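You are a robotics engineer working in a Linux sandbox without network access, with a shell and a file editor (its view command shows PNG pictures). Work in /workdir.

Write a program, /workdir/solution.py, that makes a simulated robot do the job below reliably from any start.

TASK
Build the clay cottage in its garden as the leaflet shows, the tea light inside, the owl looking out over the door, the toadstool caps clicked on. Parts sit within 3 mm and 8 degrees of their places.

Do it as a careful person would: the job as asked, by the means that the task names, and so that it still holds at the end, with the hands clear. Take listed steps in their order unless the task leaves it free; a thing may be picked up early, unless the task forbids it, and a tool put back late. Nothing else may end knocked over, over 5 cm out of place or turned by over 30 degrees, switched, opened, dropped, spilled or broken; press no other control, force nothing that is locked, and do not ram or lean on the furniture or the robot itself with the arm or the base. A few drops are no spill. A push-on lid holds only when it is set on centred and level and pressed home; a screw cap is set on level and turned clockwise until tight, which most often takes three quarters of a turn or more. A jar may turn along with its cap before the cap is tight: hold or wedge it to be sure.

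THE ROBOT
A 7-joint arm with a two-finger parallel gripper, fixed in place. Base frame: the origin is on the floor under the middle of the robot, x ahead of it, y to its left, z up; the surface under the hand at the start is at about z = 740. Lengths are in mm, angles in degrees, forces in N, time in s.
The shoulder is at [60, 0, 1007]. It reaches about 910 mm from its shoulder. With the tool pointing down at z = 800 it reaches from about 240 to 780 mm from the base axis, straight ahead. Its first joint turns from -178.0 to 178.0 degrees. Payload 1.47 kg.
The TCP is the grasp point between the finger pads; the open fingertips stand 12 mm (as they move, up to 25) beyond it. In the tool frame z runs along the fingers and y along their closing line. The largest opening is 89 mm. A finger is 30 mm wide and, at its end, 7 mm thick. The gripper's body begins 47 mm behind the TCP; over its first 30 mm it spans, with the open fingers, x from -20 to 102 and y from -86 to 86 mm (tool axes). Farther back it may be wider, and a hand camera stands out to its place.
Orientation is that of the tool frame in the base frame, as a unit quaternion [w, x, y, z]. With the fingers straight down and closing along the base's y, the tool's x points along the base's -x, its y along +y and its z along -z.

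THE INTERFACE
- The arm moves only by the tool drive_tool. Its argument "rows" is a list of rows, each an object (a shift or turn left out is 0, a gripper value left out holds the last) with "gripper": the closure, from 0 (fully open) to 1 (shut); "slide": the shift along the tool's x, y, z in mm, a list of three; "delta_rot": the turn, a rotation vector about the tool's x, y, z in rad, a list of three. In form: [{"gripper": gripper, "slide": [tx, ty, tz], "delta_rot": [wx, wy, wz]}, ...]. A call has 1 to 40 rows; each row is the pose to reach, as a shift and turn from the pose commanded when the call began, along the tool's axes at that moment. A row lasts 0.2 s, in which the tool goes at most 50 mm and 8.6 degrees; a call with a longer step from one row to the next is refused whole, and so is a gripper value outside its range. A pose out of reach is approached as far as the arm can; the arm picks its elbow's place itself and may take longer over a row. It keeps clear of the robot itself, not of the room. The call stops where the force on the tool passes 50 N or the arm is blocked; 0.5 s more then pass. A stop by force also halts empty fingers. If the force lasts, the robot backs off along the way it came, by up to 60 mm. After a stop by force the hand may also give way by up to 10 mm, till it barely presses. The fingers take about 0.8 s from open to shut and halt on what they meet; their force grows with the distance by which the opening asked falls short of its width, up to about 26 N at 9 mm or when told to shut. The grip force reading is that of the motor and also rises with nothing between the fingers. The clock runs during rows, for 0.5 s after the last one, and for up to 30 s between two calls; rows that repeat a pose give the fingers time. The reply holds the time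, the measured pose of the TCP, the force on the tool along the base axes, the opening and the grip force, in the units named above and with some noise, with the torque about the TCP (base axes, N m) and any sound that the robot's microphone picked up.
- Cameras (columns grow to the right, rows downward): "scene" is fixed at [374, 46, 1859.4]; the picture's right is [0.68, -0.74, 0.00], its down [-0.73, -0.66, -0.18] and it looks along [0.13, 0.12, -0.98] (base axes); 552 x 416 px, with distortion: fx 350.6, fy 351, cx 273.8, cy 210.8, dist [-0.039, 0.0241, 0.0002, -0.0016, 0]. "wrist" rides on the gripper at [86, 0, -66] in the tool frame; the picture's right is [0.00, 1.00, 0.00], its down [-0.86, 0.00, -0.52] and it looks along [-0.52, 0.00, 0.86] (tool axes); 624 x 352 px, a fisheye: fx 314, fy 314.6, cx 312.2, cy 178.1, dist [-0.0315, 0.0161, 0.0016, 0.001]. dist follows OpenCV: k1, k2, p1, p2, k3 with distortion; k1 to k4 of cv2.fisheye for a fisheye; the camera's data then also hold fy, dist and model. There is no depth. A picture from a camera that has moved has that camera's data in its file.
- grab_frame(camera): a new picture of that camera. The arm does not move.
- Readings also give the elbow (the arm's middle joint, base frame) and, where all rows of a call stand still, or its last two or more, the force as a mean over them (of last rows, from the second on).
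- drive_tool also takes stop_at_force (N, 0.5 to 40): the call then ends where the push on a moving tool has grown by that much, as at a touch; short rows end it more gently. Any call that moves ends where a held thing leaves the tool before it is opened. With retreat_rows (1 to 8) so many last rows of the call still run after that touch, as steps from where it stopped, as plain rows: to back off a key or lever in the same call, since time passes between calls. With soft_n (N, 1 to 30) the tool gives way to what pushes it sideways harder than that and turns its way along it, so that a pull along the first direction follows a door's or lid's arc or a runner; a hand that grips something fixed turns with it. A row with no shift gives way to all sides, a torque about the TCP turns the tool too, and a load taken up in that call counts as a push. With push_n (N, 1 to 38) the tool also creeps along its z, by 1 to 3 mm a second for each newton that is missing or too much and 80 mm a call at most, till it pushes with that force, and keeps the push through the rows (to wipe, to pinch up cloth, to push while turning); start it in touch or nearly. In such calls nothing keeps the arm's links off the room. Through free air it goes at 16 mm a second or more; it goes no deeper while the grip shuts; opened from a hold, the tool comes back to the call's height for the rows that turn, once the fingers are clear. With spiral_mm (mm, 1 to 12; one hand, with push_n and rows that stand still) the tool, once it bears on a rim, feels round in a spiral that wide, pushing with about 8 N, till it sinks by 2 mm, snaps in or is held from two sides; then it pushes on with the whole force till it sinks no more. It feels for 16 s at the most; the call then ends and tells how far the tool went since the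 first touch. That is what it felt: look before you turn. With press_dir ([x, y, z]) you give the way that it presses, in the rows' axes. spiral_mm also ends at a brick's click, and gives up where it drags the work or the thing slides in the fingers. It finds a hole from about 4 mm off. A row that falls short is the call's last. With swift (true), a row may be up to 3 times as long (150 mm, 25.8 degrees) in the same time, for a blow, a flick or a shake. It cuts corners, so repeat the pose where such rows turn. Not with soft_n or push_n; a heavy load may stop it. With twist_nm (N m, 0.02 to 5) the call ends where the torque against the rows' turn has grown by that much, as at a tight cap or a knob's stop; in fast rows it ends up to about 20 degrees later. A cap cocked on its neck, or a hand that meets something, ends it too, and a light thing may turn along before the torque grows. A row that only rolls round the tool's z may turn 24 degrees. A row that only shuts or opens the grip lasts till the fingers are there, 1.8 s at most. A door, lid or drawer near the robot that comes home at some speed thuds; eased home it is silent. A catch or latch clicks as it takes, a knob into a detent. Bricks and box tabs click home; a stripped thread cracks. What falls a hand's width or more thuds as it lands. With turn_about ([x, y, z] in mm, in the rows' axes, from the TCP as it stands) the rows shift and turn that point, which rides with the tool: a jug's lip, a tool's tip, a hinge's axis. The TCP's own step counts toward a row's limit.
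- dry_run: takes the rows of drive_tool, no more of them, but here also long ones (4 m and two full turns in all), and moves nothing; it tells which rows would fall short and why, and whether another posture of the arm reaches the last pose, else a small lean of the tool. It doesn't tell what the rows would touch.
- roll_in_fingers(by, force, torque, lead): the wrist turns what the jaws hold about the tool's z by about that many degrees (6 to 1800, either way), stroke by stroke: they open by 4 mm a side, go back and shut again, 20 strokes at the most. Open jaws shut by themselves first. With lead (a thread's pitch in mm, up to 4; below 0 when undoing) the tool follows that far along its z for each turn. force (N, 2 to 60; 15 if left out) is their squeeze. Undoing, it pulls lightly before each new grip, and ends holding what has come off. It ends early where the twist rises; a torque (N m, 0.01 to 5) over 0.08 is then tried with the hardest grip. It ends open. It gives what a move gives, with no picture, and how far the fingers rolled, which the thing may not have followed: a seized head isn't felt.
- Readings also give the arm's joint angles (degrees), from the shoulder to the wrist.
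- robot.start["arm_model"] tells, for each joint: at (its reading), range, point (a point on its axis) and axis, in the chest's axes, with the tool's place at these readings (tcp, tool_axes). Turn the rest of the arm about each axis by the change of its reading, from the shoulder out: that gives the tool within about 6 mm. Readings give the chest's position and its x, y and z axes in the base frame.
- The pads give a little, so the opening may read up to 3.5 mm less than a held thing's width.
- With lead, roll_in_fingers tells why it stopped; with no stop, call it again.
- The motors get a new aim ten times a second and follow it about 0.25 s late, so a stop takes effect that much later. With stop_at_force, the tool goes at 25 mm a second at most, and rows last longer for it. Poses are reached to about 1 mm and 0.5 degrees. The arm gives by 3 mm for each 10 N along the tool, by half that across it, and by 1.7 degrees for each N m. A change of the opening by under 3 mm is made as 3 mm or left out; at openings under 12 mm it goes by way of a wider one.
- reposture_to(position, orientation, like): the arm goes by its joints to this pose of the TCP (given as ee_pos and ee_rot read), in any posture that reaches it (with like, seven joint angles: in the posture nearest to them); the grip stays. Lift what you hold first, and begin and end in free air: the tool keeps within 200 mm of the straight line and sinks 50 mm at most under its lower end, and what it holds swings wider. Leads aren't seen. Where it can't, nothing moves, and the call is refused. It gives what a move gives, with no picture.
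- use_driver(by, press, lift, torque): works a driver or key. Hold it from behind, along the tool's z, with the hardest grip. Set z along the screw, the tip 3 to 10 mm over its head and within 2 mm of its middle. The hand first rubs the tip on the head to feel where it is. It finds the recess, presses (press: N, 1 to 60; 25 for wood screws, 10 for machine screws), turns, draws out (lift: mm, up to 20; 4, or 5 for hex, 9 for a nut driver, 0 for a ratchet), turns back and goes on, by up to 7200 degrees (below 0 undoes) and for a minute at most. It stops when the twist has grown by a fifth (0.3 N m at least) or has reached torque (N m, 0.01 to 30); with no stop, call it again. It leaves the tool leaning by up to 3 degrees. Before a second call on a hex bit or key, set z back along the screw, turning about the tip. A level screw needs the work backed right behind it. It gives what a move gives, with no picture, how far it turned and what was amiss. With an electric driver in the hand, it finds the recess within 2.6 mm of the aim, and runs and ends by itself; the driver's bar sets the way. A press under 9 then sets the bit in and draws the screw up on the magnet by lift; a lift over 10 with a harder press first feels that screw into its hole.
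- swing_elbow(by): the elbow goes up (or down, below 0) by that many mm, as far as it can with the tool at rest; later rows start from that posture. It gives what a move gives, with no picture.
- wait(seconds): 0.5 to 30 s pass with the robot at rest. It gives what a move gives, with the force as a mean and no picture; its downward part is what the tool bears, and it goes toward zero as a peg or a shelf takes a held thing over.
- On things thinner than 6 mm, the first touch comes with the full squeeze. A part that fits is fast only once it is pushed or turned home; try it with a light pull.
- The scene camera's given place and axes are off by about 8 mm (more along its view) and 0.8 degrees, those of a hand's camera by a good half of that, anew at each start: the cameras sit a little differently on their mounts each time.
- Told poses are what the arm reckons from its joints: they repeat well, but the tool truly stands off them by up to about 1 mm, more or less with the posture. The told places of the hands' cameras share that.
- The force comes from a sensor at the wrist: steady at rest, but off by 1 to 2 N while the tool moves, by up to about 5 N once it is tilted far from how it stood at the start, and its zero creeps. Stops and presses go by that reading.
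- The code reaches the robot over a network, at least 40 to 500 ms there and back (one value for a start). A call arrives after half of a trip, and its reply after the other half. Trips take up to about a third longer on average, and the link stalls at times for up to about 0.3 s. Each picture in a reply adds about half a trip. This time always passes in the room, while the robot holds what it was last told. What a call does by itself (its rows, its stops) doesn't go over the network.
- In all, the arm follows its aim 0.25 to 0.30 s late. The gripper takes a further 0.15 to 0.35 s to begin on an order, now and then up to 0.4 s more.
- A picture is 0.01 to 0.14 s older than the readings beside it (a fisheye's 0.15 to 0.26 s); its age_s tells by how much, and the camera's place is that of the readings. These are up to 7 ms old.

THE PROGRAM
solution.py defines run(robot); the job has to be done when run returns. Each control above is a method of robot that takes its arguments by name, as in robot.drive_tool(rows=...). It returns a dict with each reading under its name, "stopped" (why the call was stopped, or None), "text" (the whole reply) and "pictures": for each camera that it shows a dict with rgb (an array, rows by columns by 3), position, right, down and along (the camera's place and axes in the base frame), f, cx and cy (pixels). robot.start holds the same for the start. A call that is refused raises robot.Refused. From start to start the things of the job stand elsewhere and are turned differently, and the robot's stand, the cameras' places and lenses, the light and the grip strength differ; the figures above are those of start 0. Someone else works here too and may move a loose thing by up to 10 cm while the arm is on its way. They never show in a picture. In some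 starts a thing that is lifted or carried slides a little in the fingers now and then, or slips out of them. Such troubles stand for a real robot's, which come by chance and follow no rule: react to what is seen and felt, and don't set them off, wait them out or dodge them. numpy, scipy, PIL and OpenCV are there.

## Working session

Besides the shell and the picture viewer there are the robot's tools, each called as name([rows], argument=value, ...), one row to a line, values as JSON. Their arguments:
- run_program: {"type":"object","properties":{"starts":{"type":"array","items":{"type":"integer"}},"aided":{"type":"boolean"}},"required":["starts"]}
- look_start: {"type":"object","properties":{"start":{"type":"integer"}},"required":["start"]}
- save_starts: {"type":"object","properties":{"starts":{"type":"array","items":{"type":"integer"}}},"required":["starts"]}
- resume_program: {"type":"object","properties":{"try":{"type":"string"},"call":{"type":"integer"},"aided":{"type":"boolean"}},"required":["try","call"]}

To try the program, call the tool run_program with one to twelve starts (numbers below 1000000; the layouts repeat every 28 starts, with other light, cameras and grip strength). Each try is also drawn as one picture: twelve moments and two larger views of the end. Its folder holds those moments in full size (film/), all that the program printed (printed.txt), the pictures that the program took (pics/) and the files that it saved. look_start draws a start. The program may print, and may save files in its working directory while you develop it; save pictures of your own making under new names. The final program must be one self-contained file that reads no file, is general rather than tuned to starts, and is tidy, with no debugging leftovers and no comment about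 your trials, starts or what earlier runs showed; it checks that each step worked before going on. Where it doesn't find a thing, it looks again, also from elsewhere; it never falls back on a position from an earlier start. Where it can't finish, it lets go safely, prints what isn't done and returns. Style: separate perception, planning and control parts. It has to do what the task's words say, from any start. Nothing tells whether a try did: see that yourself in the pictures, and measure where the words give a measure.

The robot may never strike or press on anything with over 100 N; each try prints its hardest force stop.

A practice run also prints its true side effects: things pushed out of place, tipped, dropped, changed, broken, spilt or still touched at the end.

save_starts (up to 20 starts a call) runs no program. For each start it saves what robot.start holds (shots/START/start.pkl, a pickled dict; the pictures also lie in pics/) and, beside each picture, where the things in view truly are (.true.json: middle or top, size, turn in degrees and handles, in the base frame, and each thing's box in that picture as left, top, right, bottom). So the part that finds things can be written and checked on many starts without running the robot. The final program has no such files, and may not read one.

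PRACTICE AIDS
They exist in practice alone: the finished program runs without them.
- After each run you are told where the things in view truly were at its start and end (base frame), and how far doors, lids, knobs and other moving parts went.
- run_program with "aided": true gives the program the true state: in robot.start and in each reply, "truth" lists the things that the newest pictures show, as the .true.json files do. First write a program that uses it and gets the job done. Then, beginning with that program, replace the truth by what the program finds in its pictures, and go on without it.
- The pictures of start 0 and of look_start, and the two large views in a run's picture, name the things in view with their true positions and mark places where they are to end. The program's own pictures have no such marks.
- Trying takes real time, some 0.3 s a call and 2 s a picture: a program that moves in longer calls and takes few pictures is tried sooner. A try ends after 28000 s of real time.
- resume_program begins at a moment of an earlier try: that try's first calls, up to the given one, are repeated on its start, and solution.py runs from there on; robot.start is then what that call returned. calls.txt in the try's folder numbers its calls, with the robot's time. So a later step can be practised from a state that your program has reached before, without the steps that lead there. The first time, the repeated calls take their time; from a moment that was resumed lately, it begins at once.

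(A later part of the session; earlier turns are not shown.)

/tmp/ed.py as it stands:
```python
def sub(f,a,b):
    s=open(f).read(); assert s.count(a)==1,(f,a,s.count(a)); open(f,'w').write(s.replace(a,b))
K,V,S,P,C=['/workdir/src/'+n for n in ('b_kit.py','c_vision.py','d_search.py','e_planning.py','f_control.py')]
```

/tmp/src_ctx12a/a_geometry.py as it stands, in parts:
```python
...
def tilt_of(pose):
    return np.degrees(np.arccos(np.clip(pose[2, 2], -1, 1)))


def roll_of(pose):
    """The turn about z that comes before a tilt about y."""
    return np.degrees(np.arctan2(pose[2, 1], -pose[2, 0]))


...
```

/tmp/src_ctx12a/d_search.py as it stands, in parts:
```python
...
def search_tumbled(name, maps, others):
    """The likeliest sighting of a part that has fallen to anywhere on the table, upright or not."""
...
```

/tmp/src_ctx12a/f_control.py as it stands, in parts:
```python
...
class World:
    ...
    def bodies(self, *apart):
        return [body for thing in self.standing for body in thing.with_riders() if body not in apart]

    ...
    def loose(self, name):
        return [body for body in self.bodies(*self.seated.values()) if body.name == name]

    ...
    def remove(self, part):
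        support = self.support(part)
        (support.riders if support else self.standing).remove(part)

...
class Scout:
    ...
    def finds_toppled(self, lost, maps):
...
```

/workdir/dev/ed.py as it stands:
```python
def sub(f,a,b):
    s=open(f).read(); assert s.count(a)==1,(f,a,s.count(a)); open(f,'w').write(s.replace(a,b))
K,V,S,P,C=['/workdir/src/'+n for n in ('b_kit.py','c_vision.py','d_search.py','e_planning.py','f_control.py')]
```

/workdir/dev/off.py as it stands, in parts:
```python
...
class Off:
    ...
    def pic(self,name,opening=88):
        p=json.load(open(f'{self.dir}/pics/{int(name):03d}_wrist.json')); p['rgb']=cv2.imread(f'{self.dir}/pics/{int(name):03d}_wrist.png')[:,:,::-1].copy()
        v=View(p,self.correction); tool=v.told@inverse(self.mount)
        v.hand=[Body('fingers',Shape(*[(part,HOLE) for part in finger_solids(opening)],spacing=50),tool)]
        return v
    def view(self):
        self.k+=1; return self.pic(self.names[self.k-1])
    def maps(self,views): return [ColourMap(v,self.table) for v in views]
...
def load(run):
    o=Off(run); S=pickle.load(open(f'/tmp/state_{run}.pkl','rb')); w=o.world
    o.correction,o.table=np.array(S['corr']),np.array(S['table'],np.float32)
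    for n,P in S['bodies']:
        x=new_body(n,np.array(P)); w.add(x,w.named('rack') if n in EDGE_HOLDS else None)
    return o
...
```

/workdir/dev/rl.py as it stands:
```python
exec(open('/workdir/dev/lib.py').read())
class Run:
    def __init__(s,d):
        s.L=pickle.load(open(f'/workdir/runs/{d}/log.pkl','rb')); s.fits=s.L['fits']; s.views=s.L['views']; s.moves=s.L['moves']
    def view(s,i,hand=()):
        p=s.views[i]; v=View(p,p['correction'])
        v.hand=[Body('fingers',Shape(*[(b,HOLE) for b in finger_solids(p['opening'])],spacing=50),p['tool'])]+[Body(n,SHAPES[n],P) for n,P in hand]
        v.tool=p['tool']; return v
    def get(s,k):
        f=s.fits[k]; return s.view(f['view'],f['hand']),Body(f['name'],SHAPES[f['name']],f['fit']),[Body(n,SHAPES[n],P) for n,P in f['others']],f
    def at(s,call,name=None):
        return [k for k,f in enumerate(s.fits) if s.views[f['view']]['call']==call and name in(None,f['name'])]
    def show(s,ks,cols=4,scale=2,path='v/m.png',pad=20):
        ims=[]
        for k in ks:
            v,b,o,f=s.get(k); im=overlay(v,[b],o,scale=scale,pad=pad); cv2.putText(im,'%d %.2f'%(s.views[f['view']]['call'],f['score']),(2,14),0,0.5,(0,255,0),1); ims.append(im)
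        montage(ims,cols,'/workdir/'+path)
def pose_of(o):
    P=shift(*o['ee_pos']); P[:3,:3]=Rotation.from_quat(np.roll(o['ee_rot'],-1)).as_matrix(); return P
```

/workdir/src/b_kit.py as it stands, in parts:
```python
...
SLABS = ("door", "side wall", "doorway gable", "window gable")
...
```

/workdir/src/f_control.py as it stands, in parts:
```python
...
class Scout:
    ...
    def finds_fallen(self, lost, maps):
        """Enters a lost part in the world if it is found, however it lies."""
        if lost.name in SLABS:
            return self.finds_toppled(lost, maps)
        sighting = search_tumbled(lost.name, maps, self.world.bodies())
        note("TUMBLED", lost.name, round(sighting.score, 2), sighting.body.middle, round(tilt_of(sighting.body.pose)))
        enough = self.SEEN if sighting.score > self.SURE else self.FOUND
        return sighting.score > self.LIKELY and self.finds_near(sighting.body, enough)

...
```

View /workdir/v/m.png

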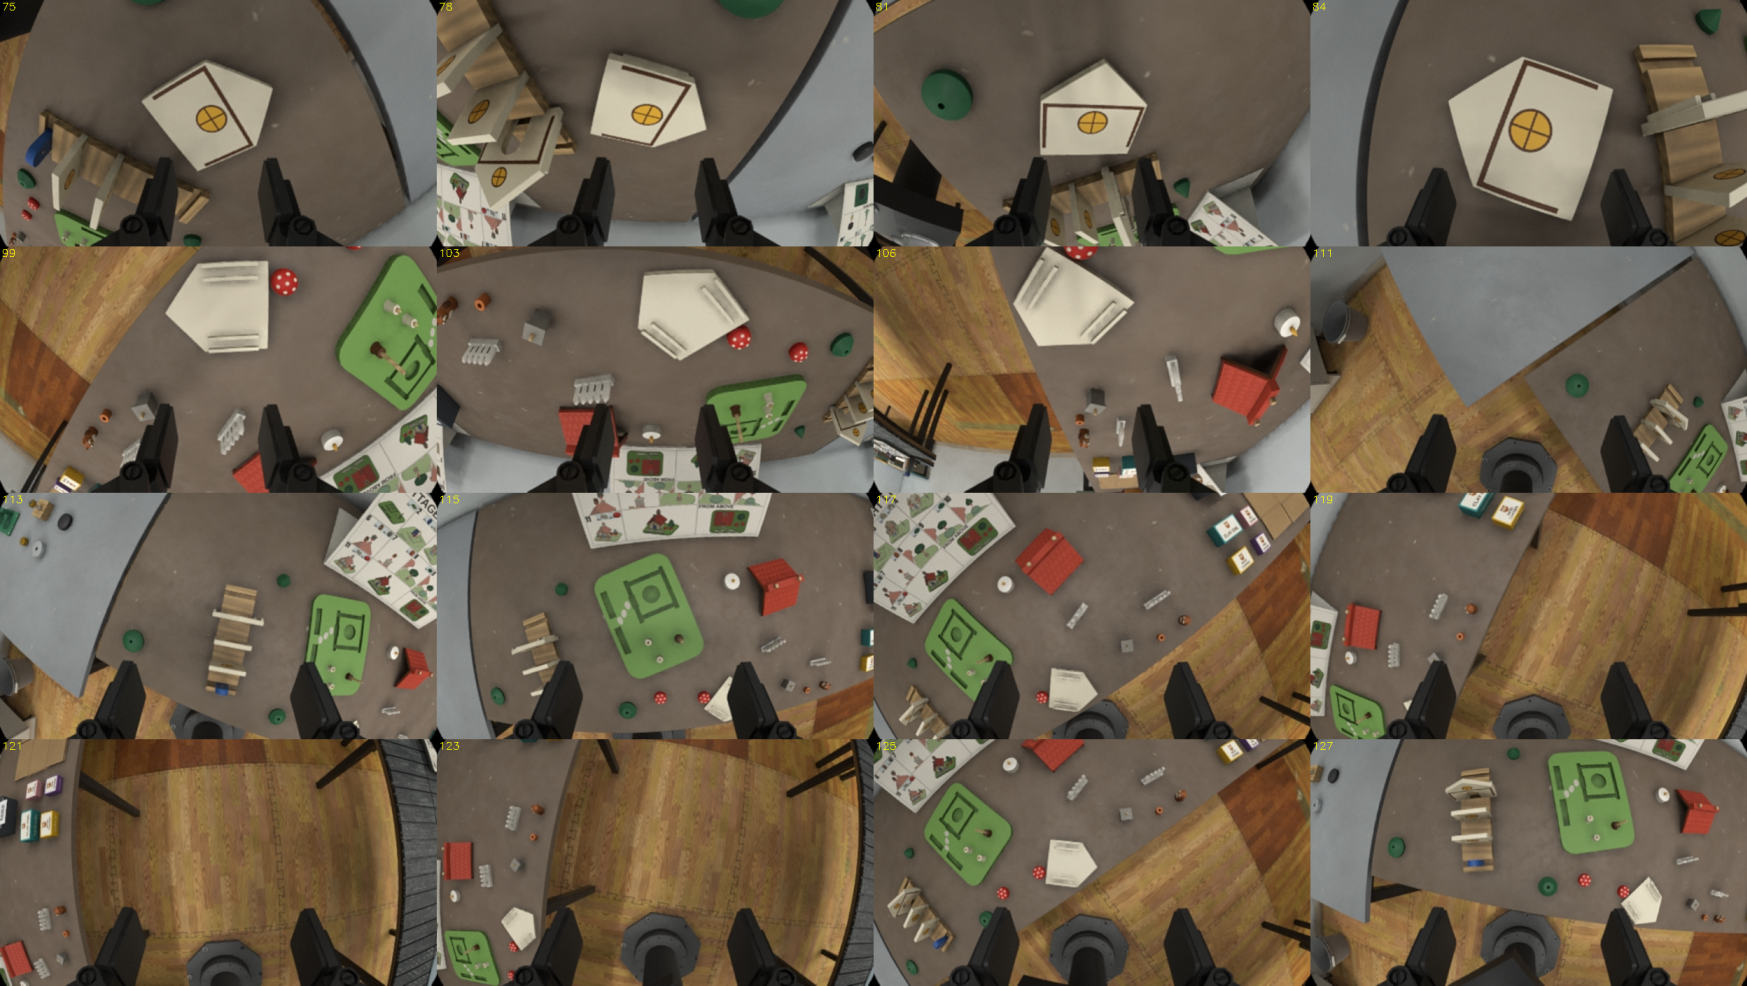

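```bash
cd /workdir && cat > /tmp/e6.py <<'E'
exec(open('/workdir/dev/ed.py').read())
sub(C,'''        if lost.name in SLABS:
            return self.finds_toppled(lost, maps)
''','''        if lost.name in SLABS and self.finds_toppled(lost, maps):
            return True
''')
E
python3 /tmp/e6.py; cat > /tmp/t8.py <<'E'
exec(open('/workdir/dev/off.py').read())
def note(*a,**k): pass
if sys.argv[1]=='0':
    exec(open('/workdir/dev/rl.py').read())
    R=Run('077_start195'); o=load('074_start195'); w=o.world; w.remove(w.loose('window gable')[0])
    for lo,hi in ((111,129),(40,63),(99,106)):
        vs=[R.view(i) for i,v in enumerate(R.views) if lo<=v['call']<=hi]
        t=time.time(); f=search_tumbled('window gable',o.maps(vs),w.bodies()); print(len(vs),f.score,f.body.middle,tilt_of(f.body.pose),roll_of(f.body.pose),time.time()-t,flush=True)
runs=sorted(f[11:-4] for f in glob.glob('/tmp/state_*.pkl'))
for r in runs[int(sys.argv[1])::6]:
    o=load(r); maps=o.maps([o.pic(n) for n in o.names[:10]]); t=time.time()
    print(r,[(n[:4],round(float(search_tumbled(n,maps,o.world.bodies()).score),2)) for n in ('door','side wall','window gable','roof')],round(time.time()-t),flush=True)
E
export OMP_NUM_THREADS=1; (timeout 570 python3 /tmp/t8.py 0 & timeout 570 python3 /tmp/t8.py 3; wait)
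```

```text
10 0.6834264974233116 [505.39 121.7  747.09] 90.00433043223923 89.9896145673648 29.437941074371338
050_start172 [('door', 0.0), ('side', 0.25), ('wind', 0.23), ('roof', 0.21)] 44
10 0.6505989510304981 [195.78 666.83 747.02] 89.9631799077052 -90.0027826858638 28.63994312286377
3 0.7026217489827127 [505.8  121.44 746.86] 90.0382424622656 89.97137518573841 9.636110067367554
057_start178 [('door', 0.0), ('side', 0.32), ('wind', 0.33), ('roof', 0.12)] 41
050_start169 [('door', 0.0), ('side', 0.33), ('wind', 0.33), ('roof', 0.2)] 45
057_start184 [('door', 0.0), ('side', 0.19), ('wind', 0.23), ('roof', 0.07)] 41
050_start175 [('door', 0.0), ('side', 0.29), ('wind', 0.29), ('roof', 0.23)] 39
074_start190 [('door', 0.0), ('side', 0.2), ('wind', 0.26), ('roof', 0.12)] 43
057_start181 [('door', 0.0), ('side', 0.3), ('wind', 0.31), ('roof', 0.21)] 42
074_start196 [('door', 0.0), ('side', 0.25), ('wind', 0.27), ('roof', 0.07)] 42
074_start187 [('door', 0.0), ('side', 0.27), ('wind', 0.29), ('roof', 0.2)] 43
074_start193 [('door', 0.0), ('side', 0.35), ('wind', 0.28), ('roof', 0.2)] 41
```

```bash
cd /workdir && python3 dev/final.py; cp solution.py /tmp/final_v4.py; rm -rf /tmp/src_ctx12b; cp -r src /tmp/src_ctx12b; awk 'length>120' solution.py; grep -n 'note(' solution.py
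```

```text
once only: ['run', '__len__']
2199 lines; long: [(380, 121)]
    "roof": [Hold(5, -22, 22, (90,), 0, (0, -15, 15), 90, frames=[shift(62, 0, 11.7) @ turn(y=128.7)], lip=8, depth=24)],
```

run_program(starts=[197,198,199,200,201,202,203,204,205,206])

```text
start 197: the program ran to its end; ended at 1226 s after 468 calls; force stops 0; side effects: none; picture: runs/078_start197/film.png
truly, at the start (base frame, mm): garden plate middle [410.0, 351.0, 780.0], turned -44.0 degrees; electric tea light middle [604.0, 355.0, 758.0], turned 139.0 degrees; cottage door middle [194.0, 536.0, 773.0], turned -63.0 degrees; doorway gable middle [335.0, 609.0, 802.0], turned -63.0 degrees; cottage side wall middle [240.0, 560.0, 782.0], turned -63.0 degrees; window gable middle [381.0, 633.0, 802.0], turned -63.0 degrees; cottage side wall middle [286.0, 584.0, 782.0], turned -63.0 degrees; cottage roof middle [674.0, 40.0, 783.0], turned -31.0 degrees; chimney middle [654.0, 276.0, 759.0], turned 113.0 degrees; chimney pot middle [251.0, 283.0, 748.0], turned -88.0 degrees; little owl middle [658.0, 201.0, 759.0], turned 3.0 degrees; large fir tier middle [49.0, 585.0, 750.0], turned -61.0 degrees; medium fir tier middle [206.0, 350.0, 750.0], turned -139.0 degrees; small fir tier middle [85.0, 489.0, 757.0], turned -33.0 degrees; picket fence middle [565.0, 74.0, 759.0], turned -140.0 degrees; picket fence middle [643.0, -87.0, 759.0], turned -71.0 degrees
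truly, at the end (base frame, mm): garden plate middle [410.0, 350.0, 780.0], turned -44.0 degrees; cottage door middle [367.0, 367.0, 771.0], turned -44.0 degrees; doorway gable middle [369.0, 368.0, 800.0], turned -44.0 degrees; cottage roof middle [397.0, 398.0, 841.0], turned -44.0 degrees; chimney middle [422.0, 424.0, 894.0], turned 136.0 degrees; chimney pot middle [421.0, 425.0, 913.0], turned -89.0 degrees; little owl middle [372.0, 372.0, 894.0], turned -44.0 degrees; large fir tier middle [491.0, 331.0, 780.0], turned 149.0 degrees; medium fir tier middle [491.0, 331.0, 800.0], turned -164.0 degrees; small fir tier middle [491.0, 332.0, 827.0], turned -89.0 degrees; picket fence middle [378.0, 278.0, 763.0], turned 136.0 degrees; picket fence middle [317.0, 338.0, 763.0], turned 136.0 degrees; toadstool cap middle [432.0, 299.0, 781.0], turned 29.0 degrees; toadstool cap middle [469.0, 274.0, 781.0], turned 100.0 degrees
The cottage and its garden are built.

start 198: the program ran to its end; ended at 1026 s after 434 calls; force stops 0; side effects: none; picture: runs/078_start198/film.png
truly, at the start (base frame, mm): garden plate middle [410.0, 308.0, 780.0], turned -55.0 degrees; electric tea light middle [553.0, 146.0, 758.0], turned 102.0 degrees; cottage door middle [230.0, 406.0, 773.0], turned -32.0 degrees; doorway gable middle [314.0, 541.0, 802.0], turned -32.0 degrees; cottage side wall middle [258.0, 450.0, 782.0], turned -32.0 degrees; window gable middle [341.0, 585.0, 802.0], turned -32.0 degrees; cottage side wall middle [285.0, 494.0, 782.0], turned -32.0 degrees; cottage roof middle [671.0, 339.0, 783.0], turned -46.0 degrees; chimney middle [488.0, 127.0, 759.0], turned -156.0 degrees; chimney pot middle [747.0, 238.0, 748.0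], turned -104.0 degrees; little owl middle [546.0, 7.0, 759.0], turned -160.0 degrees; large fir tier middle [464.0, 599.0, 750.0], turned 34.0 degrees; medium fir tier middle [148.0, 539.0, 750.0], turned -172.0 degrees; small fir tier middle [514.0, 513.0, 757.0], turned -102.0 degrees; picket fence middle [653.0, 129.0, 759.0], turned 9.0 degrees; picket fence middle [545.0, 73.0, 759.0], turned 135.0 degrees
truly, at the end (base frame, mm): garden plate middle [410.0, 308.0, 780.0], turned -55.0 degrees; cottage door middle [372.0, 332.0, 771.0], turned -55.0 degrees; doorway gable middle [374.0, 333.0, 800.0], turned -55.0 degrees; cottage roof middle [406.0, 355.0, 841.0], turned -55.0 degrees; chimney middle [436.0, 376.0, 894.0], turned -145.0 degrees; chimney pot middle [436.0, 376.0, 913.0], turned -78.0 degrees; little owl middle [377.0, 334.0, 894.0], turned -55.0 degrees; large fir tier middle [486.0, 271.0, 780.0], turned -110.0 degrees; medium fir tier middle [486.0, 272.0, 800.0], turned 142.0 degrees; small fir tier middle [486.0, 271.0, 827.0], turned 170.0 degrees; picket fence middle [316.0, 313.0, 763.0], turned 124.0 degrees; picket fence middle [365.0, 242.0, 763.0], turned 125.0 degrees; toadstool cap middle [422.0, 252.0, 781.0], turned -109.0 degrees; toadstool cap middle [453.0, 221.0, 781.0], turned 36.0 degrees; slab holder middle [285.0, 494.0, 747.0], turned -32.0 degrees
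The cottage and its garden are built.

start 199: the program ran to its end; ended at 1086 s after 465 calls; force stops 0; side effects: none; picture: runs/078_start199/film.png
truly, at the start (base frame, mm): garden plate middle [546.0, 345.0, 780.0], turned -162.0 degrees; electric tea light middle [587.0, 65.0, 758.0], turned 13.0 degrees; cottage door middle [264.0, 397.0, 773.0], turned -49.0 degrees; doorway gable middle [383.0, 502.0, 802.0], turned -49.0 degrees; cottage side wall middle [303.0, 432.0, 782.0], turned -49.0 degrees; window gable middle [422.0, 537.0, 802.0], turned -49.0 degrees; cottage side wall middle [342.0, 466.0, 782.0], turned -49.0 degrees; cottage roof middle [793.0, 206.0, 783.0], turned -130.0 degrees; chimney middle [629.0, 8.0, 759.0], turned -147.0 degrees; chimney pot middle [708.0, 128.0, 748.0], turned -4.0 degrees; little owl middle [661.0, 74.0, 759.0], turned -27.0 degrees; large fir tier middle [179.0, 392.0, 750.0], turned 133.0 degrees; medium fir tier middle [206.0, 568.0, 750.0], turned 13.0 degrees; small fir tier middle [314.0, 593.0, 757.0], turned -156.0 degrees; picket fence middle [497.0, 44.0, 759.0], turned -151.0 degrees; picket fence middle [628.0, -76.0, 759.0], turned 19.0 degrees
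truly, at the end (base frame, mm): garden plate middle [546.0, 345.0, 780.0], turned -162.0 degrees; doorway gable middle [581.0, 373.0, 800.0], turned -162.0 degrees; window gable middle [606.0, 298.0, 800.0], turned 18.0 degrees; cottage side wall middle [555.0, 323.0, 780.0], turned -71.0 degrees; cottage roof middle [593.0, 336.0, 841.0], turned 18.0 degrees; chimney middle [604.0, 302.0, 894.0], turned -161.0 degrees; chimney pot middle [604.0, 302.0, 913.0], turned 12.0 degrees; little owl middle [582.0, 370.0, 894.0], turned -161.0 degrees; large fir tier middle [490.0, 283.0, 780.0], turned -133.0 degrees; medium fir tier middle [491.0, 283.0, 800.0], turned 13.0 degrees; small fir tier middle [491.0, 282.0, 827.0], turned -147.0 degrees; picket fence middle [496.0, 406.0, 763.0], turned 18.0 degrees; picket fence middle [577.0, 433.0, 763.0], turned -161.0 degrees; toadstool cap middle [490.0, 350.0, 781.0], turned -76.0 degrees; toadstool cap middle [450.0, 328.0, 781.0], turned -96.0 degrees; slab holder middle [342.0, 466.0, 747.0], turned -49.0 degrees
small tier: the arm was stopped (stopped in row 6: the held thing left the tool; the commanded pose is now the measured one)
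The cottage and its garden are built.

start 200: the program ran to its end; ended at 1122 s after 441 calls; force stops 0; side effects: none; picture: runs/078_start200/film.png
truly, at the start (base frame, mm): garden plate middle [592.0, 328.0, 780.0], turned 48.0 degrees; electric tea light middle [635.0, -4.0, 758.0], turned 66.0 degrees; cottage door middle [299.0, 301.0, 773.0], turned -45.0 degrees; doorway gable middle [411.0, 414.0, 802.0], turned -45.0 degrees; cottage side wall middle [336.0, 338.0, 782.0], turned -45.0 degrees; window gable middle [448.0, 451.0, 802.0], turned -45.0 degrees; cottage side wall middle [372.0, 375.0, 782.0], turned -45.0 degrees; cottage roof middle [761.0, 146.0, 783.0], turned -48.0 degrees; chimney middle [825.0, 218.0, 759.0], turned -106.0 degrees; chimney pot middle [680.0, 198.0, 748.0], turned 169.0 degrees; little owl middle [726.0, 270.0, 759.0], turned -68.0 degrees; large fir tier middle [401.0, 208.0, 750.0], turned 13.0 degrees; medium fir tier middle [380.0, 534.0, 750.0], turned -168.0 degrees; small fir tier middle [191.0, 428.0, 757.0], turned 13.0 degrees; picket fence middle [493.0, 175.0, 759.0], turned 7.0 degrees; picket fence middle [879.0, 157.0, 759.0], turned 140.0 degrees
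truly, at the end (base frame, mm): garden plate middle [592.0, 328.0, 780.0], turned 48.0 degrees; cottage roof middle [546.0, 313.0, 841.0], turned -132.0 degrees; chimney middle [520.0, 337.0, 894.0], turned -42.0 degrees; chimney pot middle [520.0, 338.0, 913.0], turned -173.0 degrees; little owl middle [573.0, 290.0, 894.0], turned 48.0 degrees; large fir tier middle [609.0, 410.0, 780.0], turned 62.0 degrees; medium fir tier middle [610.0, 410.0, 800.0], turned 162.0 degrees; small fir tier middle [610.0, 410.0, 827.0], turned -21.0 degrees; picket fence middle [608.0, 235.0, 763.0], turned 48.0 degrees; picket fence middle [666.0, 300.0, 763.0], turned -131.0 degrees; toadstool cap middle [643.0, 352.0, 782.0], turned 17.0 degrees; toadstool cap middle [667.0, 390.0, 781.0], turned -124.0 degrees; slab holder middle [373.0, 375.0, 747.0], turned -45.0 degrees
The cottage and its garden are built.

start 201: the program ran to its end; ended at 1039 s after 441 calls; force stops 0; side effects: none; picture: runs/078_start201/film.png
truly, at the start (base frame, mm): garden plate middle [451.0, 350.0, 780.0], turned -42.0 degrees; electric tea light middle [340.0, 254.0, 758.0], turned -22.0 degrees; cottage door middle [272.0, 437.0, 773.0], turned -42.0 degrees; doorway gable middle [377.0, 555.0, 802.0], turned -42.0 degrees; cottage side wall middle [307.0, 476.0, 782.0], turned -42.0 degrees; window gable middle [412.0, 594.0, 802.0], turned -42.0 degrees; cottage side wall middle [341.0, 515.0, 782.0], turned -42.0 degrees; cottage roof middle [695.0, 284.0, 783.0], turned -153.0 degrees; chimney middle [707.0, 47.0, 759.0], turned -37.0 degrees; chimney pot middle [544.0, 193.0, 748.0], turned -71.0 degrees; little owl middle [755.0, 183.0, 759.0],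 turned -116.0 degrees; large fir tier middle [127.0, 560.0, 750.0], turned 98.0 degrees; medium fir tier middle [205.0, 516.0, 750.0], turned -55.0 degrees; small fir tier middle [530.0, 514.0, 757.0], turned -72.0 degrees; picket fence middle [625.0, 199.0, 759.0], turned -63.0 degrees; picket fence middle [896.0, 197.0, 759.0], turned -163.0 degrees
truly, at the end (base frame, mm): garden plate middle [451.0, 350.0, 780.0], turned -42.0 degrees; cottage door middle [408.0, 365.0, 771.0], turned 138.0 degrees; doorway gable middle [410.0, 367.0, 800.0], turned -42.0 degrees; cottage roof middle [437.0, 397.0, 841.0], turned -42.0 degrees; chimney middle [462.0, 424.0, 894.0], turned 48.0 degrees; chimney pot middle [463.0, 424.0, 913.0], turned -46.0 degrees; little owl middle [414.0, 370.0, 894.0], turned -43.0 degrees; large fir tier middle [533.0, 334.0, 780.0], turned -47.0 degrees; medium fir tier middle [533.0, 334.0, 800.0], turned -99.0 degrees; small fir tier middle [533.0, 334.0, 827.0], turned -107.0 degrees; picket fence middle [359.0, 334.0, 763.0], turned 138.0 degrees; picket fence middle [423.0, 276.0, 763.0], turned -42.0 degrees; toadstool cap middle [514.0, 276.0, 781.0], turned -111.0 degrees; toadstool cap middle [475.0, 299.0, 781.0], turned 62.0 degrees
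The cottage and its garden are built.

start 202: the program ran to its end; ended at 1816 s after 758 calls; force stops 0; side effects: none; picture: runs/078_start202/film.png
truly, at the start (base frame, mm): garden plate middle [468.0, 374.0, 780.0], turned -50.0 degrees; electric tea light middle [638.0, 125.0, 758.0], turned 119.0 degrees; cottage door middle [227.0, 414.0, 773.0], turned -36.0 degrees; doorway gable middle [321.0, 541.0, 802.0], turned -36.0 degrees; cottage side wall middle [258.0, 456.0, 782.0], turned -36.0 degrees; window gable middle [351.0, 583.0, 802.0], turned -36.0 degrees; cottage side wall middle [288.0, 498.0, 782.0], turned -36.0 degrees; cottage roof middle [761.0, 307.0, 783.0], turned -59.0 degrees; chimney middle [430.0, 198.0, 759.0], turned -46.0 degrees; chimney pot middle [864.0, 192.0, 748.0], turned 14.0 degrees; little owl middle [794.0, 37.0, 759.0], turned -42.0 degrees; large fir tier middle [319.0, 774.0, 750.0], turned -61.0 degrees; medium fir tier middle [245.0, 660.0, 750.0], turned 81.0 degrees; small fir tier middle [139.0, 526.0, 757.0], turned -125.0 degrees; picket fence middle [580.0, 205.0, 759.0], turned -51.0 degrees; picket fence middle [627.0, 22.0, 759.0], turned 91.0 degrees
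truly, at the end (base frame, mm): garden plate middle [468.0, 374.0, 780.0], turned -50.0 degrees; cottage door middle [428.0, 395.0, 771.0], turned -50.0 degrees; doorway gable middle [430.0, 396.0, 800.0], turned -50.0 degrees; cottage roof middle [459.0, 421.0, 841.0], turned -50.0 degrees; chimney middle [487.0, 444.0, 894.0], turned -50.0 degrees; chimney pot middle [488.0, 444.0, 913.0], turned 43.0 degrees; little owl middle [432.0, 398.0, 894.0], turned -50.0 degrees; large fir tier middle [547.0, 345.0, 780.0], turned -37.0 degrees; medium fir tier middle [546.0, 346.0, 800.0], turned 42.0 degrees; small fir tier middle [547.0, 346.0, 827.0], turned -168.0 degrees; picket fence middle [429.0, 305.0, 763.0], turned -50.0 degrees; picket fence middle [375.0, 371.0, 763.0], turned -50.0 degrees; toadstool cap middle [484.0, 320.0, 781.0], turned 87.0 degrees; toadstool cap middle [519.0, 291.0, 781.0], turned -52.0 degrees; slab holder middle [289.0, 497.0, 747.0], turned -36.0 degrees
window gable: it does not go in
side wall: the arm was stopped (stopped in row 6: the held thing left the tool; the commanded pose is now the measured one)
The cottage and its garden are built.

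start 203: the program ran to its end; ended at 1004 s after 426 calls; force stops 0; side effects: none; picture: runs/078_start203/film.png
truly, at the start (base frame, mm): garden plate middle [479.0, 277.0, 780.0], turned -153.0 degrees; electric tea light middle [397.0, 61.0, 758.0], turned -124.0 degrees; cottage door middle [199.0, 263.0, 773.0], turned -38.0 degrees; doorway gable middle [295.0, 388.0, 802.0], turned -38.0 degrees; cottage side wall middle [230.0, 304.0, 782.0], turned -38.0 degrees; window gable middle [327.0, 430.0, 802.0], turned -38.0 degrees; cottage side wall middle [262.0, 345.0, 782.0], turned -38.0 degrees; cottage roof middle [714.0, 171.0, 783.0], turned -65.0 degrees; chimney middle [782.0, -100.0, 759.0], turned -14.0 degrees; chimney pot middle [333.0, 95.0, 748.0], turned 43.0 degrees; little owl middle [654.0, -139.0, 759.0], turned 100.0 degrees; large fir tier middle [94.0, 452.0, 750.0], turned -165.0 degrees; medium fir tier middle [334.0, 674.0, 750.0], turned 83.0 degrees; small fir tier middle [425.0, 547.0, 757.0], turned 76.0 degrees; picket fence middle [514.0, -24.0, 759.0], turned -52.0 degrees; picket fence middle [583.0, 50.0, 759.0], turned 71.0 degrees
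truly, at the end (base frame, mm): garden plate middle [479.0, 277.0, 780.0], turned -153.0 degrees; cottage door middle [509.0, 312.0, 771.0], turned -153.0 degrees; doorway gable middle [510.0, 310.0, 800.0], turned -153.0 degrees; cottage roof middle [528.0, 274.0, 841.0], turned 27.0 degrees; chimney middle [544.0, 243.0, 894.0], turned -64.0 degrees; chimney pot middle [544.0, 242.0, 913.0], turned 43.0 degrees; little owl middle [512.0, 306.0, 894.0], turned -153.0 degrees; large fir tier middle [434.0, 208.0, 780.0], turned -80.0 degrees; medium fir tier middle [434.0, 207.0, 800.0], turned -1.0 degrees; small fir tier middle [434.0, 207.0, 827.0], turned -29.0 degrees; picket fence middle [421.0, 331.0, 763.0], turned 27.0 degrees; picket fence middle [498.0, 369.0, 763.0], turned -153.0 degrees; toadstool cap middle [422.0, 273.0, 781.0], turned -178.0 degrees; toadstool cap middle [387.0, 246.0, 781.0], turned 77.0 degrees; slab holder middle [262.0, 345.0, 747.0], turned -38.0 degrees
The cottage and its garden are built.

start 204: the program ran to its end; ended at 1140 s after 487 calls; force stops 0; side effects: none; picture: runs/078_start204/film.png
truly, at the start (base frame, mm): garden plate middle [491.0, 506.0, 780.0], turned 114.0 degrees; electric tea light middle [405.0, 349.0, 758.0], turned 11.0 degrees; cottage door middle [137.0, 483.0, 773.0], turned -46.0 degrees; doorway gable middle [251.0, 594.0, 802.0], turned -46.0 degrees; cottage side wall middle [175.0, 520.0, 782.0], turned -46.0 degrees; window gable middle [288.0, 630.0, 802.0], turned -46.0 degrees; cottage side wall middle [212.0, 556.0, 782.0], turned -46.0 degrees; cottage roof middle [621.0, 257.0, 783.0], turned -18.0 degrees; chimney middle [731.0, 66.0, 759.0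], turned 38.0 degrees; chimney pot middle [660.0, 394.0, 748.0], turned -78.0 degrees; little owl middle [368.0, 294.0, 759.0], turned -19.0 degrees; large fir tier middle [330.0, 716.0, 750.0], turned 179.0 degrees; medium fir tier middle [62.0, 645.0, 750.0], turned 49.0 degrees; small fir tier middle [314.0, 430.0, 757.0], turned -62.0 degrees; picket fence middle [746.0, 322.0, 759.0], turned -46.0 degrees; picket fence middle [478.0, 204.0, 759.0], turned -51.0 degrees
truly, at the end (base frame, mm): garden plate middle [491.0, 506.0, 780.0], turned 114.0 degrees; window gable middle [450.0, 442.0, 800.0], turned -66.0 degrees; cottage roof middle [486.0, 458.0, 841.0], turned -66.0 degrees; chimney middle [453.0, 444.0, 894.0], turned 114.0 degrees; chimney pot middle [453.0, 443.0, 913.0], turned -51.0 degrees; little owl middle [519.0, 473.0, 894.0], turned 115.0 degrees; large fir tier middle [424.0, 555.0, 780.0], turned -114.0 degrees; medium fir tier middle [424.0, 555.0, 800.0], turned 17.0 degrees; small fir tier middle [424.0, 555.0, 827.0], turned -71.0 degrees; picket fence middle [547.0, 561.0, 763.0], turned -66.0 degrees; picket fence middle [582.0, 483.0, 763.0], turned -66.0 degrees; toadstool cap middle [464.0, 599.0, 781.0], turned -55.0 degrees; toadstool cap middle [490.0, 562.0, 781.0], turned -136.0 degrees
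cap: the arm was stopped (stopped in row 7: the held thing left the tool; the commanded pose is now the measured one)
The cottage and its garden are built.

start 205: the program ran to its end; ended at 1434 s after 616 calls; force stops 0; side effects: none; picture: runs/078_start205/film.png
truly, at the start (base frame, mm): garden plate middle [435.0, 321.0, 780.0], turned -45.0 degrees; electric tea light middle [349.0, 211.0, 758.0], turned 25.0 degrees; cottage door middle [292.0, 444.0, 773.0], turned -39.0 degrees; doorway gable middle [392.0, 567.0, 802.0], turned -39.0 degrees; cottage side wall middle [324.0, 484.0, 782.0], turned -39.0 degrees; window gable middle [425.0, 607.0, 802.0], turned -39.0 degrees; cottage side wall middle [357.0, 524.0, 782.0], turned -39.0 degrees; cottage roof middle [619.0, 379.0, 783.0], turned 43.0 degrees; chimney middle [605.0, 11.0, 759.0], turned -4.0 degrees; chimney pot middle [428.0, 115.0, 748.0], turned -166.0 degrees; little owl middle [825.0, 97.0, 759.0], turned 107.0 degrees; large fir tier middle [163.0, 390.0, 750.0], turned 154.0 degrees; medium fir tier middle [189.0, 692.0, 750.0], turned -5.0 degrees; small fir tier middle [277.0, 623.0, 757.0], turned 156.0 degrees; picket fence middle [398.0, 151.0, 759.0], turned 24.0 degrees; picket fence middle [728.0, 112.0, 759.0], turned 102.0 degrees
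truly, at the end (base frame, mm): garden plate middle [435.0, 321.0, 780.0], turned -45.0 degrees; cottage door middle [393.0, 338.0, 771.0], turned -45.0 degrees; doorway gable middle [395.0, 340.0, 800.0], turned -45.0 degrees; cottage roof middle [424.0, 369.0, 841.0], turned 135.0 degrees; chimney middle [449.0, 394.0, 894.0], turned 45.0 degrees; chimney pot middle [450.0, 395.0, 913.0], turned -75.0 degrees; little owl middle [399.0, 344.0, 894.0], turned -45.0 degrees; large fir tier middle [516.0, 300.0, 780.0], turned 22.0 degrees; medium fir tier middle [516.0, 300.0, 800.0], turned -49.0 degrees; small fir tier middle [516.0, 300.0, 827.0], turned 123.0 degrees; picket fence middle [343.0, 310.0, 763.0], turned -45.0 degrees; picket fence middle [404.0, 249.0, 763.0], turned 135.0 degrees; toadstool cap middle [493.0, 243.0, 781.0], turned 17.0 degrees; toadstool cap middle [457.0, 269.0, 781.0], turned -145.0 degrees
side wall: it does not go in
The cottage and its garden are built.

start 206: the program ran to its end; ended at 980 s after 434 calls; force stops 0; side effects: none; picture: runs/078_start206/film.png
truly, at the start (base frame, mm): garden plate middle [577.0, 64.0, 780.0], turned 106.0 degrees; electric tea light middle [466.0, -306.0, 758.0], turned -15.0 degrees; cottage door middle [460.0, 323.0, 773.0], turned -96.0 degrees; doorway gable middle [618.0, 306.0, 802.0], turned -96.0 degrees; cottage side wall middle [512.0, 317.0, 782.0], turned -96.0 degrees; window gable middle [670.0, 301.0, 802.0], turned -96.0 degrees; cottage side wall middle [564.0, 312.0, 782.0], turned -96.0 degrees; cottage roof middle [629.0, -240.0, 783.0], turned -51.0 degrees; chimney middle [475.0, -231.0, 759.0], turned 132.0 degrees; chimney pot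 middle [482.0, -386.0, 748.0], turned -167.0 degrees; little owl middle [469.0, -137.0, 759.0], turned -36.0 degrees; large fir tier middle [340.0, 139.0, 750.0], turned 18.0 degrees; medium fir tier middle [372.0, 532.0, 750.0], turned -122.0 degrees; small fir tier middle [719.0, 395.0, 757.0], turned 171.0 degrees; picket fence middle [462.0, -476.0, 759.0], turned 5.0 degrees; picket fence middle [333.0, -200.0, 759.0], turned 53.0 degrees
truly, at the end (base frame, mm): garden plate middle [577.0, 64.0, 780.0], turned 106.0 degrees; cottage roof middle [565.0, 17.0, 841.0], turned -74.0 degrees; chimney middle [531.0, 7.0, 894.0], turned -164.0 degrees; chimney pot middle [531.0, 7.0, 913.0], turned -125.0 degrees; little owl middle [599.0, 27.0, 894.0], turned 106.0 degrees; large fir tier middle [517.0, 121.0, 780.0], turned 81.0 degrees; medium fir tier middle [517.0, 121.0, 800.0], turned -168.0 degrees; small fir tier middle [516.0, 121.0, 827.0], turned 153.0 degrees; picket fence middle [664.0, 30.0, 763.0], turned 106.0 degrees; picket fence middle [640.0, 111.0, 763.0], turned 106.0 degrees; toadstool cap middle [583.0, 120.0, 781.0], turned -6.0 degrees; toadstool cap middle [563.0, 160.0, 781.0], turned 92.0 degrees; slab holder middle [564.0, 312.0, 747.0], turned -96.0 degrees
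The cottage and its garden are built.
```

View /workdir/runs/078_start202/film.png

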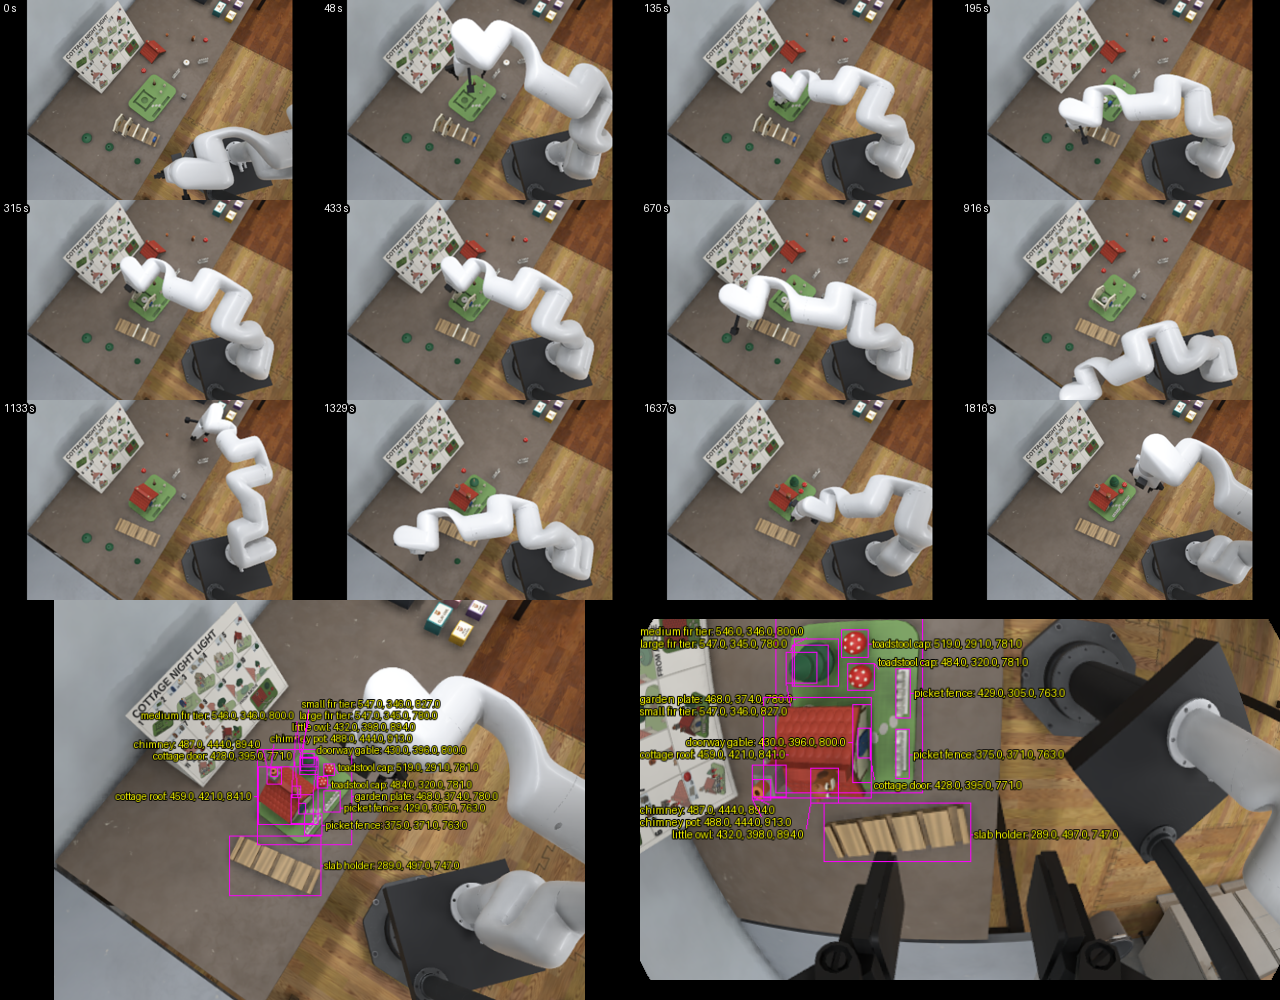

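View /workdir/runs/078_start205/film.png

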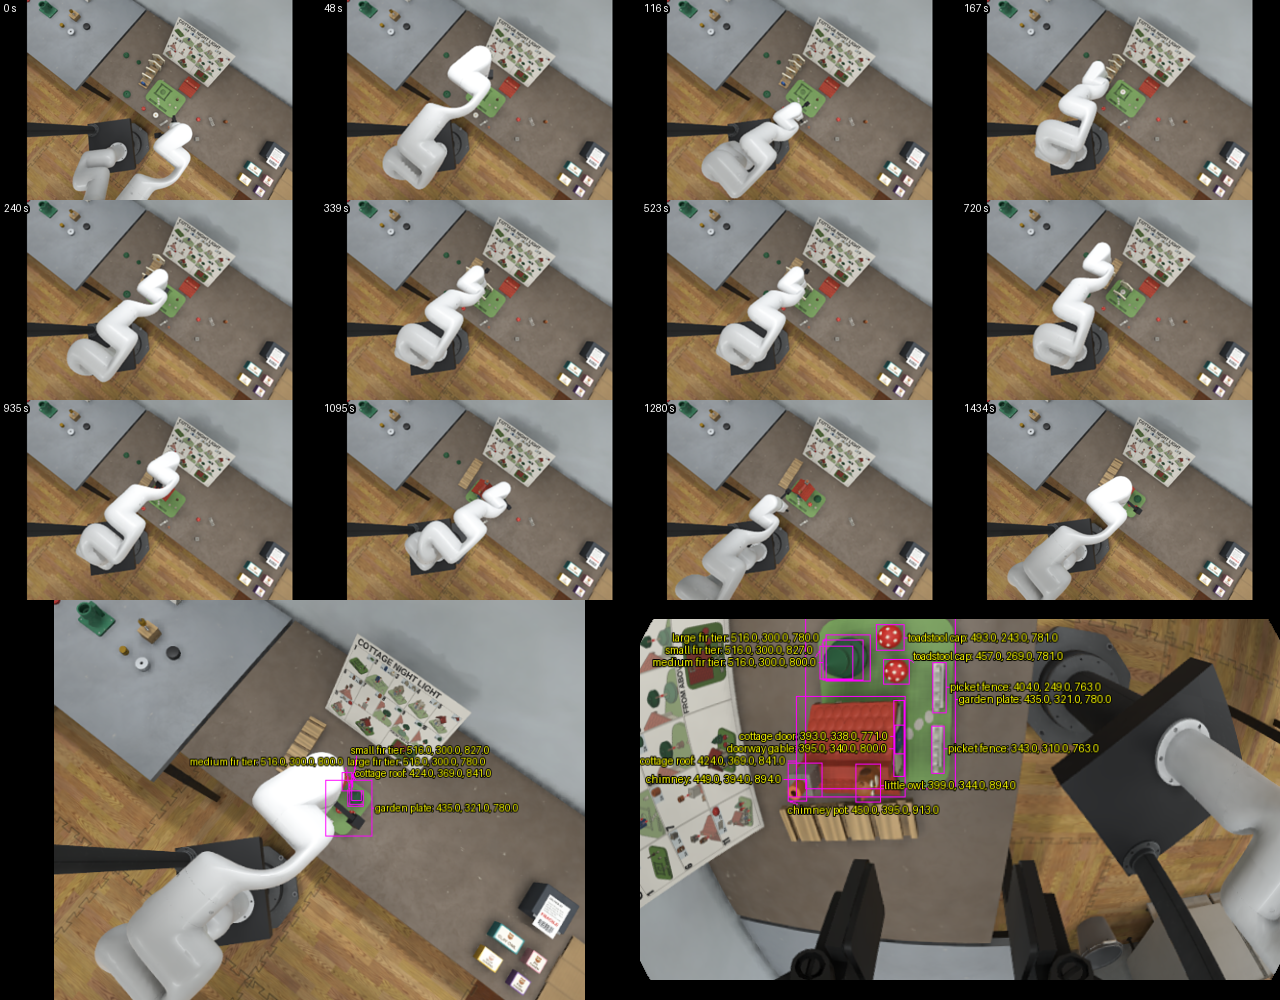

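```bash
cd /workdir; for r in 202 205; do echo == $r; awk '{printf "%s:%s ", $1, substr($4,1,1)} END{print ""}' runs/078_start$r/calls.txt | cut -c1-2300; ls runs/078_start$r/pics | grep wrist.png | cut -d_ -f1 | tr '\n' ' '; done
```

```text
== 202
1:d 2:d 3:g 4:d 5:g 6:d 7:g 8:d 9:g 10:d 11:g 12:d 13:g 14:d 15:g 16:d 17:g 18:d 19:g 20:d 21:g 22:d 23:d 24:g 25:d 26:g 27:d 28:g 29:d 30:g 31:d 32:g 33:d 34:r 35:d 36:d 37:g 38:d 39:d 40:g 41:d 42:d 43:d 44:d 45:d 46:d 47:g 48:d 49:d 50:d 51:d 52:d 53:d 54:g 55:d 56:d 57:d 58:g 59:d 60:d 61:d 62:g 63:d 64:d 65:d 66:d 67:d 68:d 69:g 70:d 71:d 72:d 73:d 74:d 75:d 76:g 77:d 78:d 79:g 80:d 81:d 82:g 83:d 84:d 85:d 86:d 87:d 88:d 89:g 90:d 91:d 92:d 93:d 94:d 95:d 96:d 97:g 98:d 99:d 100:g 101:d 102:d 103:g 104:d 105:d 106:d 107:d 108:d 109:d 110:g 111:d 112:d 113:d 114:d 115:d 116:d 117:d 118:d 119:d 120:d 121:d 122:d 123:d 124:d 125:d 126:d 127:d 128:d 129:d 130:d 131:d 132:d 133:d 134:d 135:d 136:d 137:d 138:d 139:d 140:d 141:d 142:d 143:d 144:d 145:d 146:d 147:d 148:d 149:d 150:d 151:d 152:d 153:d 154:d 155:d 156:d 157:d 158:d 159:d 160:d 161:d 162:d 163:d 164:d 165:d 166:d 167:d 168:d 169:d 170:d 171:d 172:d 173:d 174:d 175:d 176:d 177:d 178:d 179:d 180:d 181:d 182:d 183:d 184:d 185:d 186:d 187:d 188:d 189:d 190:d 191:d 192:d 193:d 194:d 195:g 196:d 197:d 198:d 199:d 200:d 201:d 202:d 203:d 204:d 205:d 206:d 207:d 208:d 209:d 210:d 211:d 212:d 213:d 214:d 215:d 216:d 217:d 218:d 219:d 220:d 221:d 222:d 223:d 224:d 225:d 226:d 227:d 228:d 229:d 230:d 231:d 232:d 233:d 234:d 235:d 236:d 237:d 238:d 239:d 240:d 241:d 242:r 243:d 244:d 245:g 246:d 247:g 248:d 249:g 250:d 251:g 252:d 253:g 254:d 255:g 256:d 257:g 258:d 259:g 260:d 261:g 262:d 263:g 264:d 265:d 266:g 267:d 268:d 269:g 270:d 271:d 272:d 273:d 274:d 275:d 276:g 277:d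 278:d 279:d 280:d 281:d 282:d 283:g 284:d 285:d 286:g 287:d 288:d 289:g 290:d 291:d 292:d 293:d 294:d 295:d 296:r 297:d 298:d 299:g 300:d 301:g 302:d 303:g 304:d 305:g 306:d 307:g 308:d 309:g 310:d 311:g 312:d 313:g 314:d 315:g 316:d 317:g 318:d 319:d 320:g 321:d 322:d 323:g 324:d 325:d 326:d 327:g 328:d 329:d 330:g 331:d 332:d 333:g 334:d 335:d 336:d 337:d 338:d 339:d 340:g 341:d 342:d 343:d 344:d 345:d 346:d 347:d 348:d 349:g 350:d 351:d 352:d 353:g 354:d 355:d 356:g 357:d 358:g 359:d 360:d 361:g 362:d 363:d 364:d 365:d 366:d 367:d 368:d 369:d 370:d 371:d 372:d 373:d 374:g 375:d 376:d 377:g 378:d 379:d 380:g 381:d 382:d 383:g 384:d 385:d 386:d 387:d 388:d 389:d 390:d 391:d 392:d 393:d 394:d 395:d 396:g 397:d 398:d 399:g 400:d 401:d 40
000 004 006 009 011 014 016 019 021 024 026 030 033 035 038 040 047 051 060 068 074 079 087 095 099 102 110 120 123 126 135 231 285 287 289 291 293 295 297 299 302 304 307 310 318 325 328 332 342 344 346 348 351 353 355 357 359 361 364 367 372 375 378 386 395 400 403 405 408 422 425 428 431 445 448 455 474 478 481 488 495 498 501 508 515 517 520 522 525 528 534 547 550 554 560 568 573 577 584 592 597 600 607 615 619 622 630 637 640 643 650 659 672 675 682 690 703 706 713 793 798 801 808 816 == 205
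1:d 2:d 3:g 4:d 5:g 6:d 7:g 8:d 9:g 10:d 11:g 12:d 13:g 14:d 15:g 16:d 17:g 18:d 19:g 20:d 21:g 22:d 23:d 24:g 25:d 26:d 27:g 28:d 29:d 30:g 31:d 32:d 33:g 34:d 35:d 36:g 37:d 38:r 39:d 40:d 41:g 42:d 43:d 44:g 45:d 46:d 47:d 48:d 49:d 50:d 51:g 52:d 53:d 54:d 55:d 56:d 57:d 58:g 59:d 60:d 61:d 62:g 63:d 64:d 65:d 66:g 67:d 68:d 69:d 70:d 71:d 72:d 73:g 74:d 75:d 76:d 77:d 78:d 79:d 80:g 81:d 82:d 83:g 84:d 85:d 86:g 87:d 88:d 89:d 90:d 91:d 92:d 93:g 94:d 95:d 96:d 97:d 98:d 99:d 100:d 101:g 102:d 103:d 104:g 105:d 106:d 107:g 108:d 109:d 110:d 111:d 112:d 113:d 114:g 115:d 116:d 117:d 118:d 119:d 120:d 121:d 122:g 123:d 124:r 125:d 126:d 127:g 128:d 129:d 130:g 131:d 132:d 133:d 134:d 135:d 136:d 137:g 138:d 139:d 140:d 141:d 142:d 143:d 144:d 145:d 146:d 147:d 148:d 149:d 150:d 151:d 152:d 153:d 154:d 155:d 156:d 157:d 158:d 159:d 160:d 161:d 162:d 163:d 164:d 165:d 166:d 167:d 168:d 169:d 170:d 171:d 172:d 173:d 174:d 175:d 176:d 177:d 178:d 179:d 180:d 181:d 182:d 183:d 184:d 185:d 186:d 187:d 188:d 189:d 190:d 191:d 192:d 193:d 194:d 195:d 196:d 197:d 198:d 199:d 200:d 201:d 202:d 203:d 204:d 205:d 206:d 207:d 208:d 209:d 210:d 211:d 212:d 213:d 214:d 215:d 216:d 217:d 218:d 219:d 220:d 221:d 222:d 223:d 224:d 225:g 226:d 227:d 228:d 229:d 230:d 231:d 232:d 233:d 234:d 235:d 236:d 237:d 238:d 239:d 240:d 241:d 242:d 243:d 244:d 245:d 246:d 247:d 248:d 249:d 250:d 251:d 252:d 253:d 254:d 255:d 256:d 257:d 258:d 259:d 260:d 261:d 262:d 263:d 264:d 265:d 266:d 267:d 268:d 269:d 270:d 271:d 272:r 273:d 274:d 275:g 276:d 277:g 278:d 279:g 280:d 281:g 282:d 283:g 284:d 285:g 286:d 287:g 288:d 289:g 290:d 291:g 292:d 293:g 294:d 295:d 296:g 297:d 298:d 299:g 300:d 301:d 302:d 303:d 304:d 305:d 306:g 307:d 308:d 309:d 310:d 311:d 312:d 313:d 314:d 315:d 316:d 317:d 318:d 319:d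 320:d 321:g 322:d 323:d 324:d 325:g 326:d 327:d 328:g 329:d 330:d 331:d 332:d 333:d 334:d 335:g 336:d 337:d 338:d 339:d 340:d 341:d 342:d 343:d 344:g 345:d 346:d 347:g 348:d 349:d 350:g 351:d 352:d 353:d 354:d 355:d 356:d 357:g 358:d 359:d 360:d 361:d 362:d 363:d 364:g 365:d 366:d 367:g 368:d 369:d 370:g 371:d 372:d 373:d 374:d 375:d 376:g 377:d 378:d 379:d 380:d 381:d 382:d 383:d 384:g 385:g 386:d 387:d 388:g 389:d 390:g 391:d 392:d 393:d 394:d 395:d 396:d 397:d 398:d 399:d 400:g 401:d 40
000 004 006 009 011 014 016 019 021 024 026 030 034 038 041 045 052 056 065 073 078 083 092 100 104 107 115 125 128 131 140 149 155 158 166 263 317 319 321 323 325 327 329 332 334 336 339 342 350 366 370 374 381 391 394 397 404 412 415 418 424 433 434 437 439 449 452 454 457 461 467 474 477 480 487 494 497 500 507 517 521 524 531 540 544 547 554 561 564 567 575 583 595 598 606 614 626 629 638 646 651 654 661 671 
```

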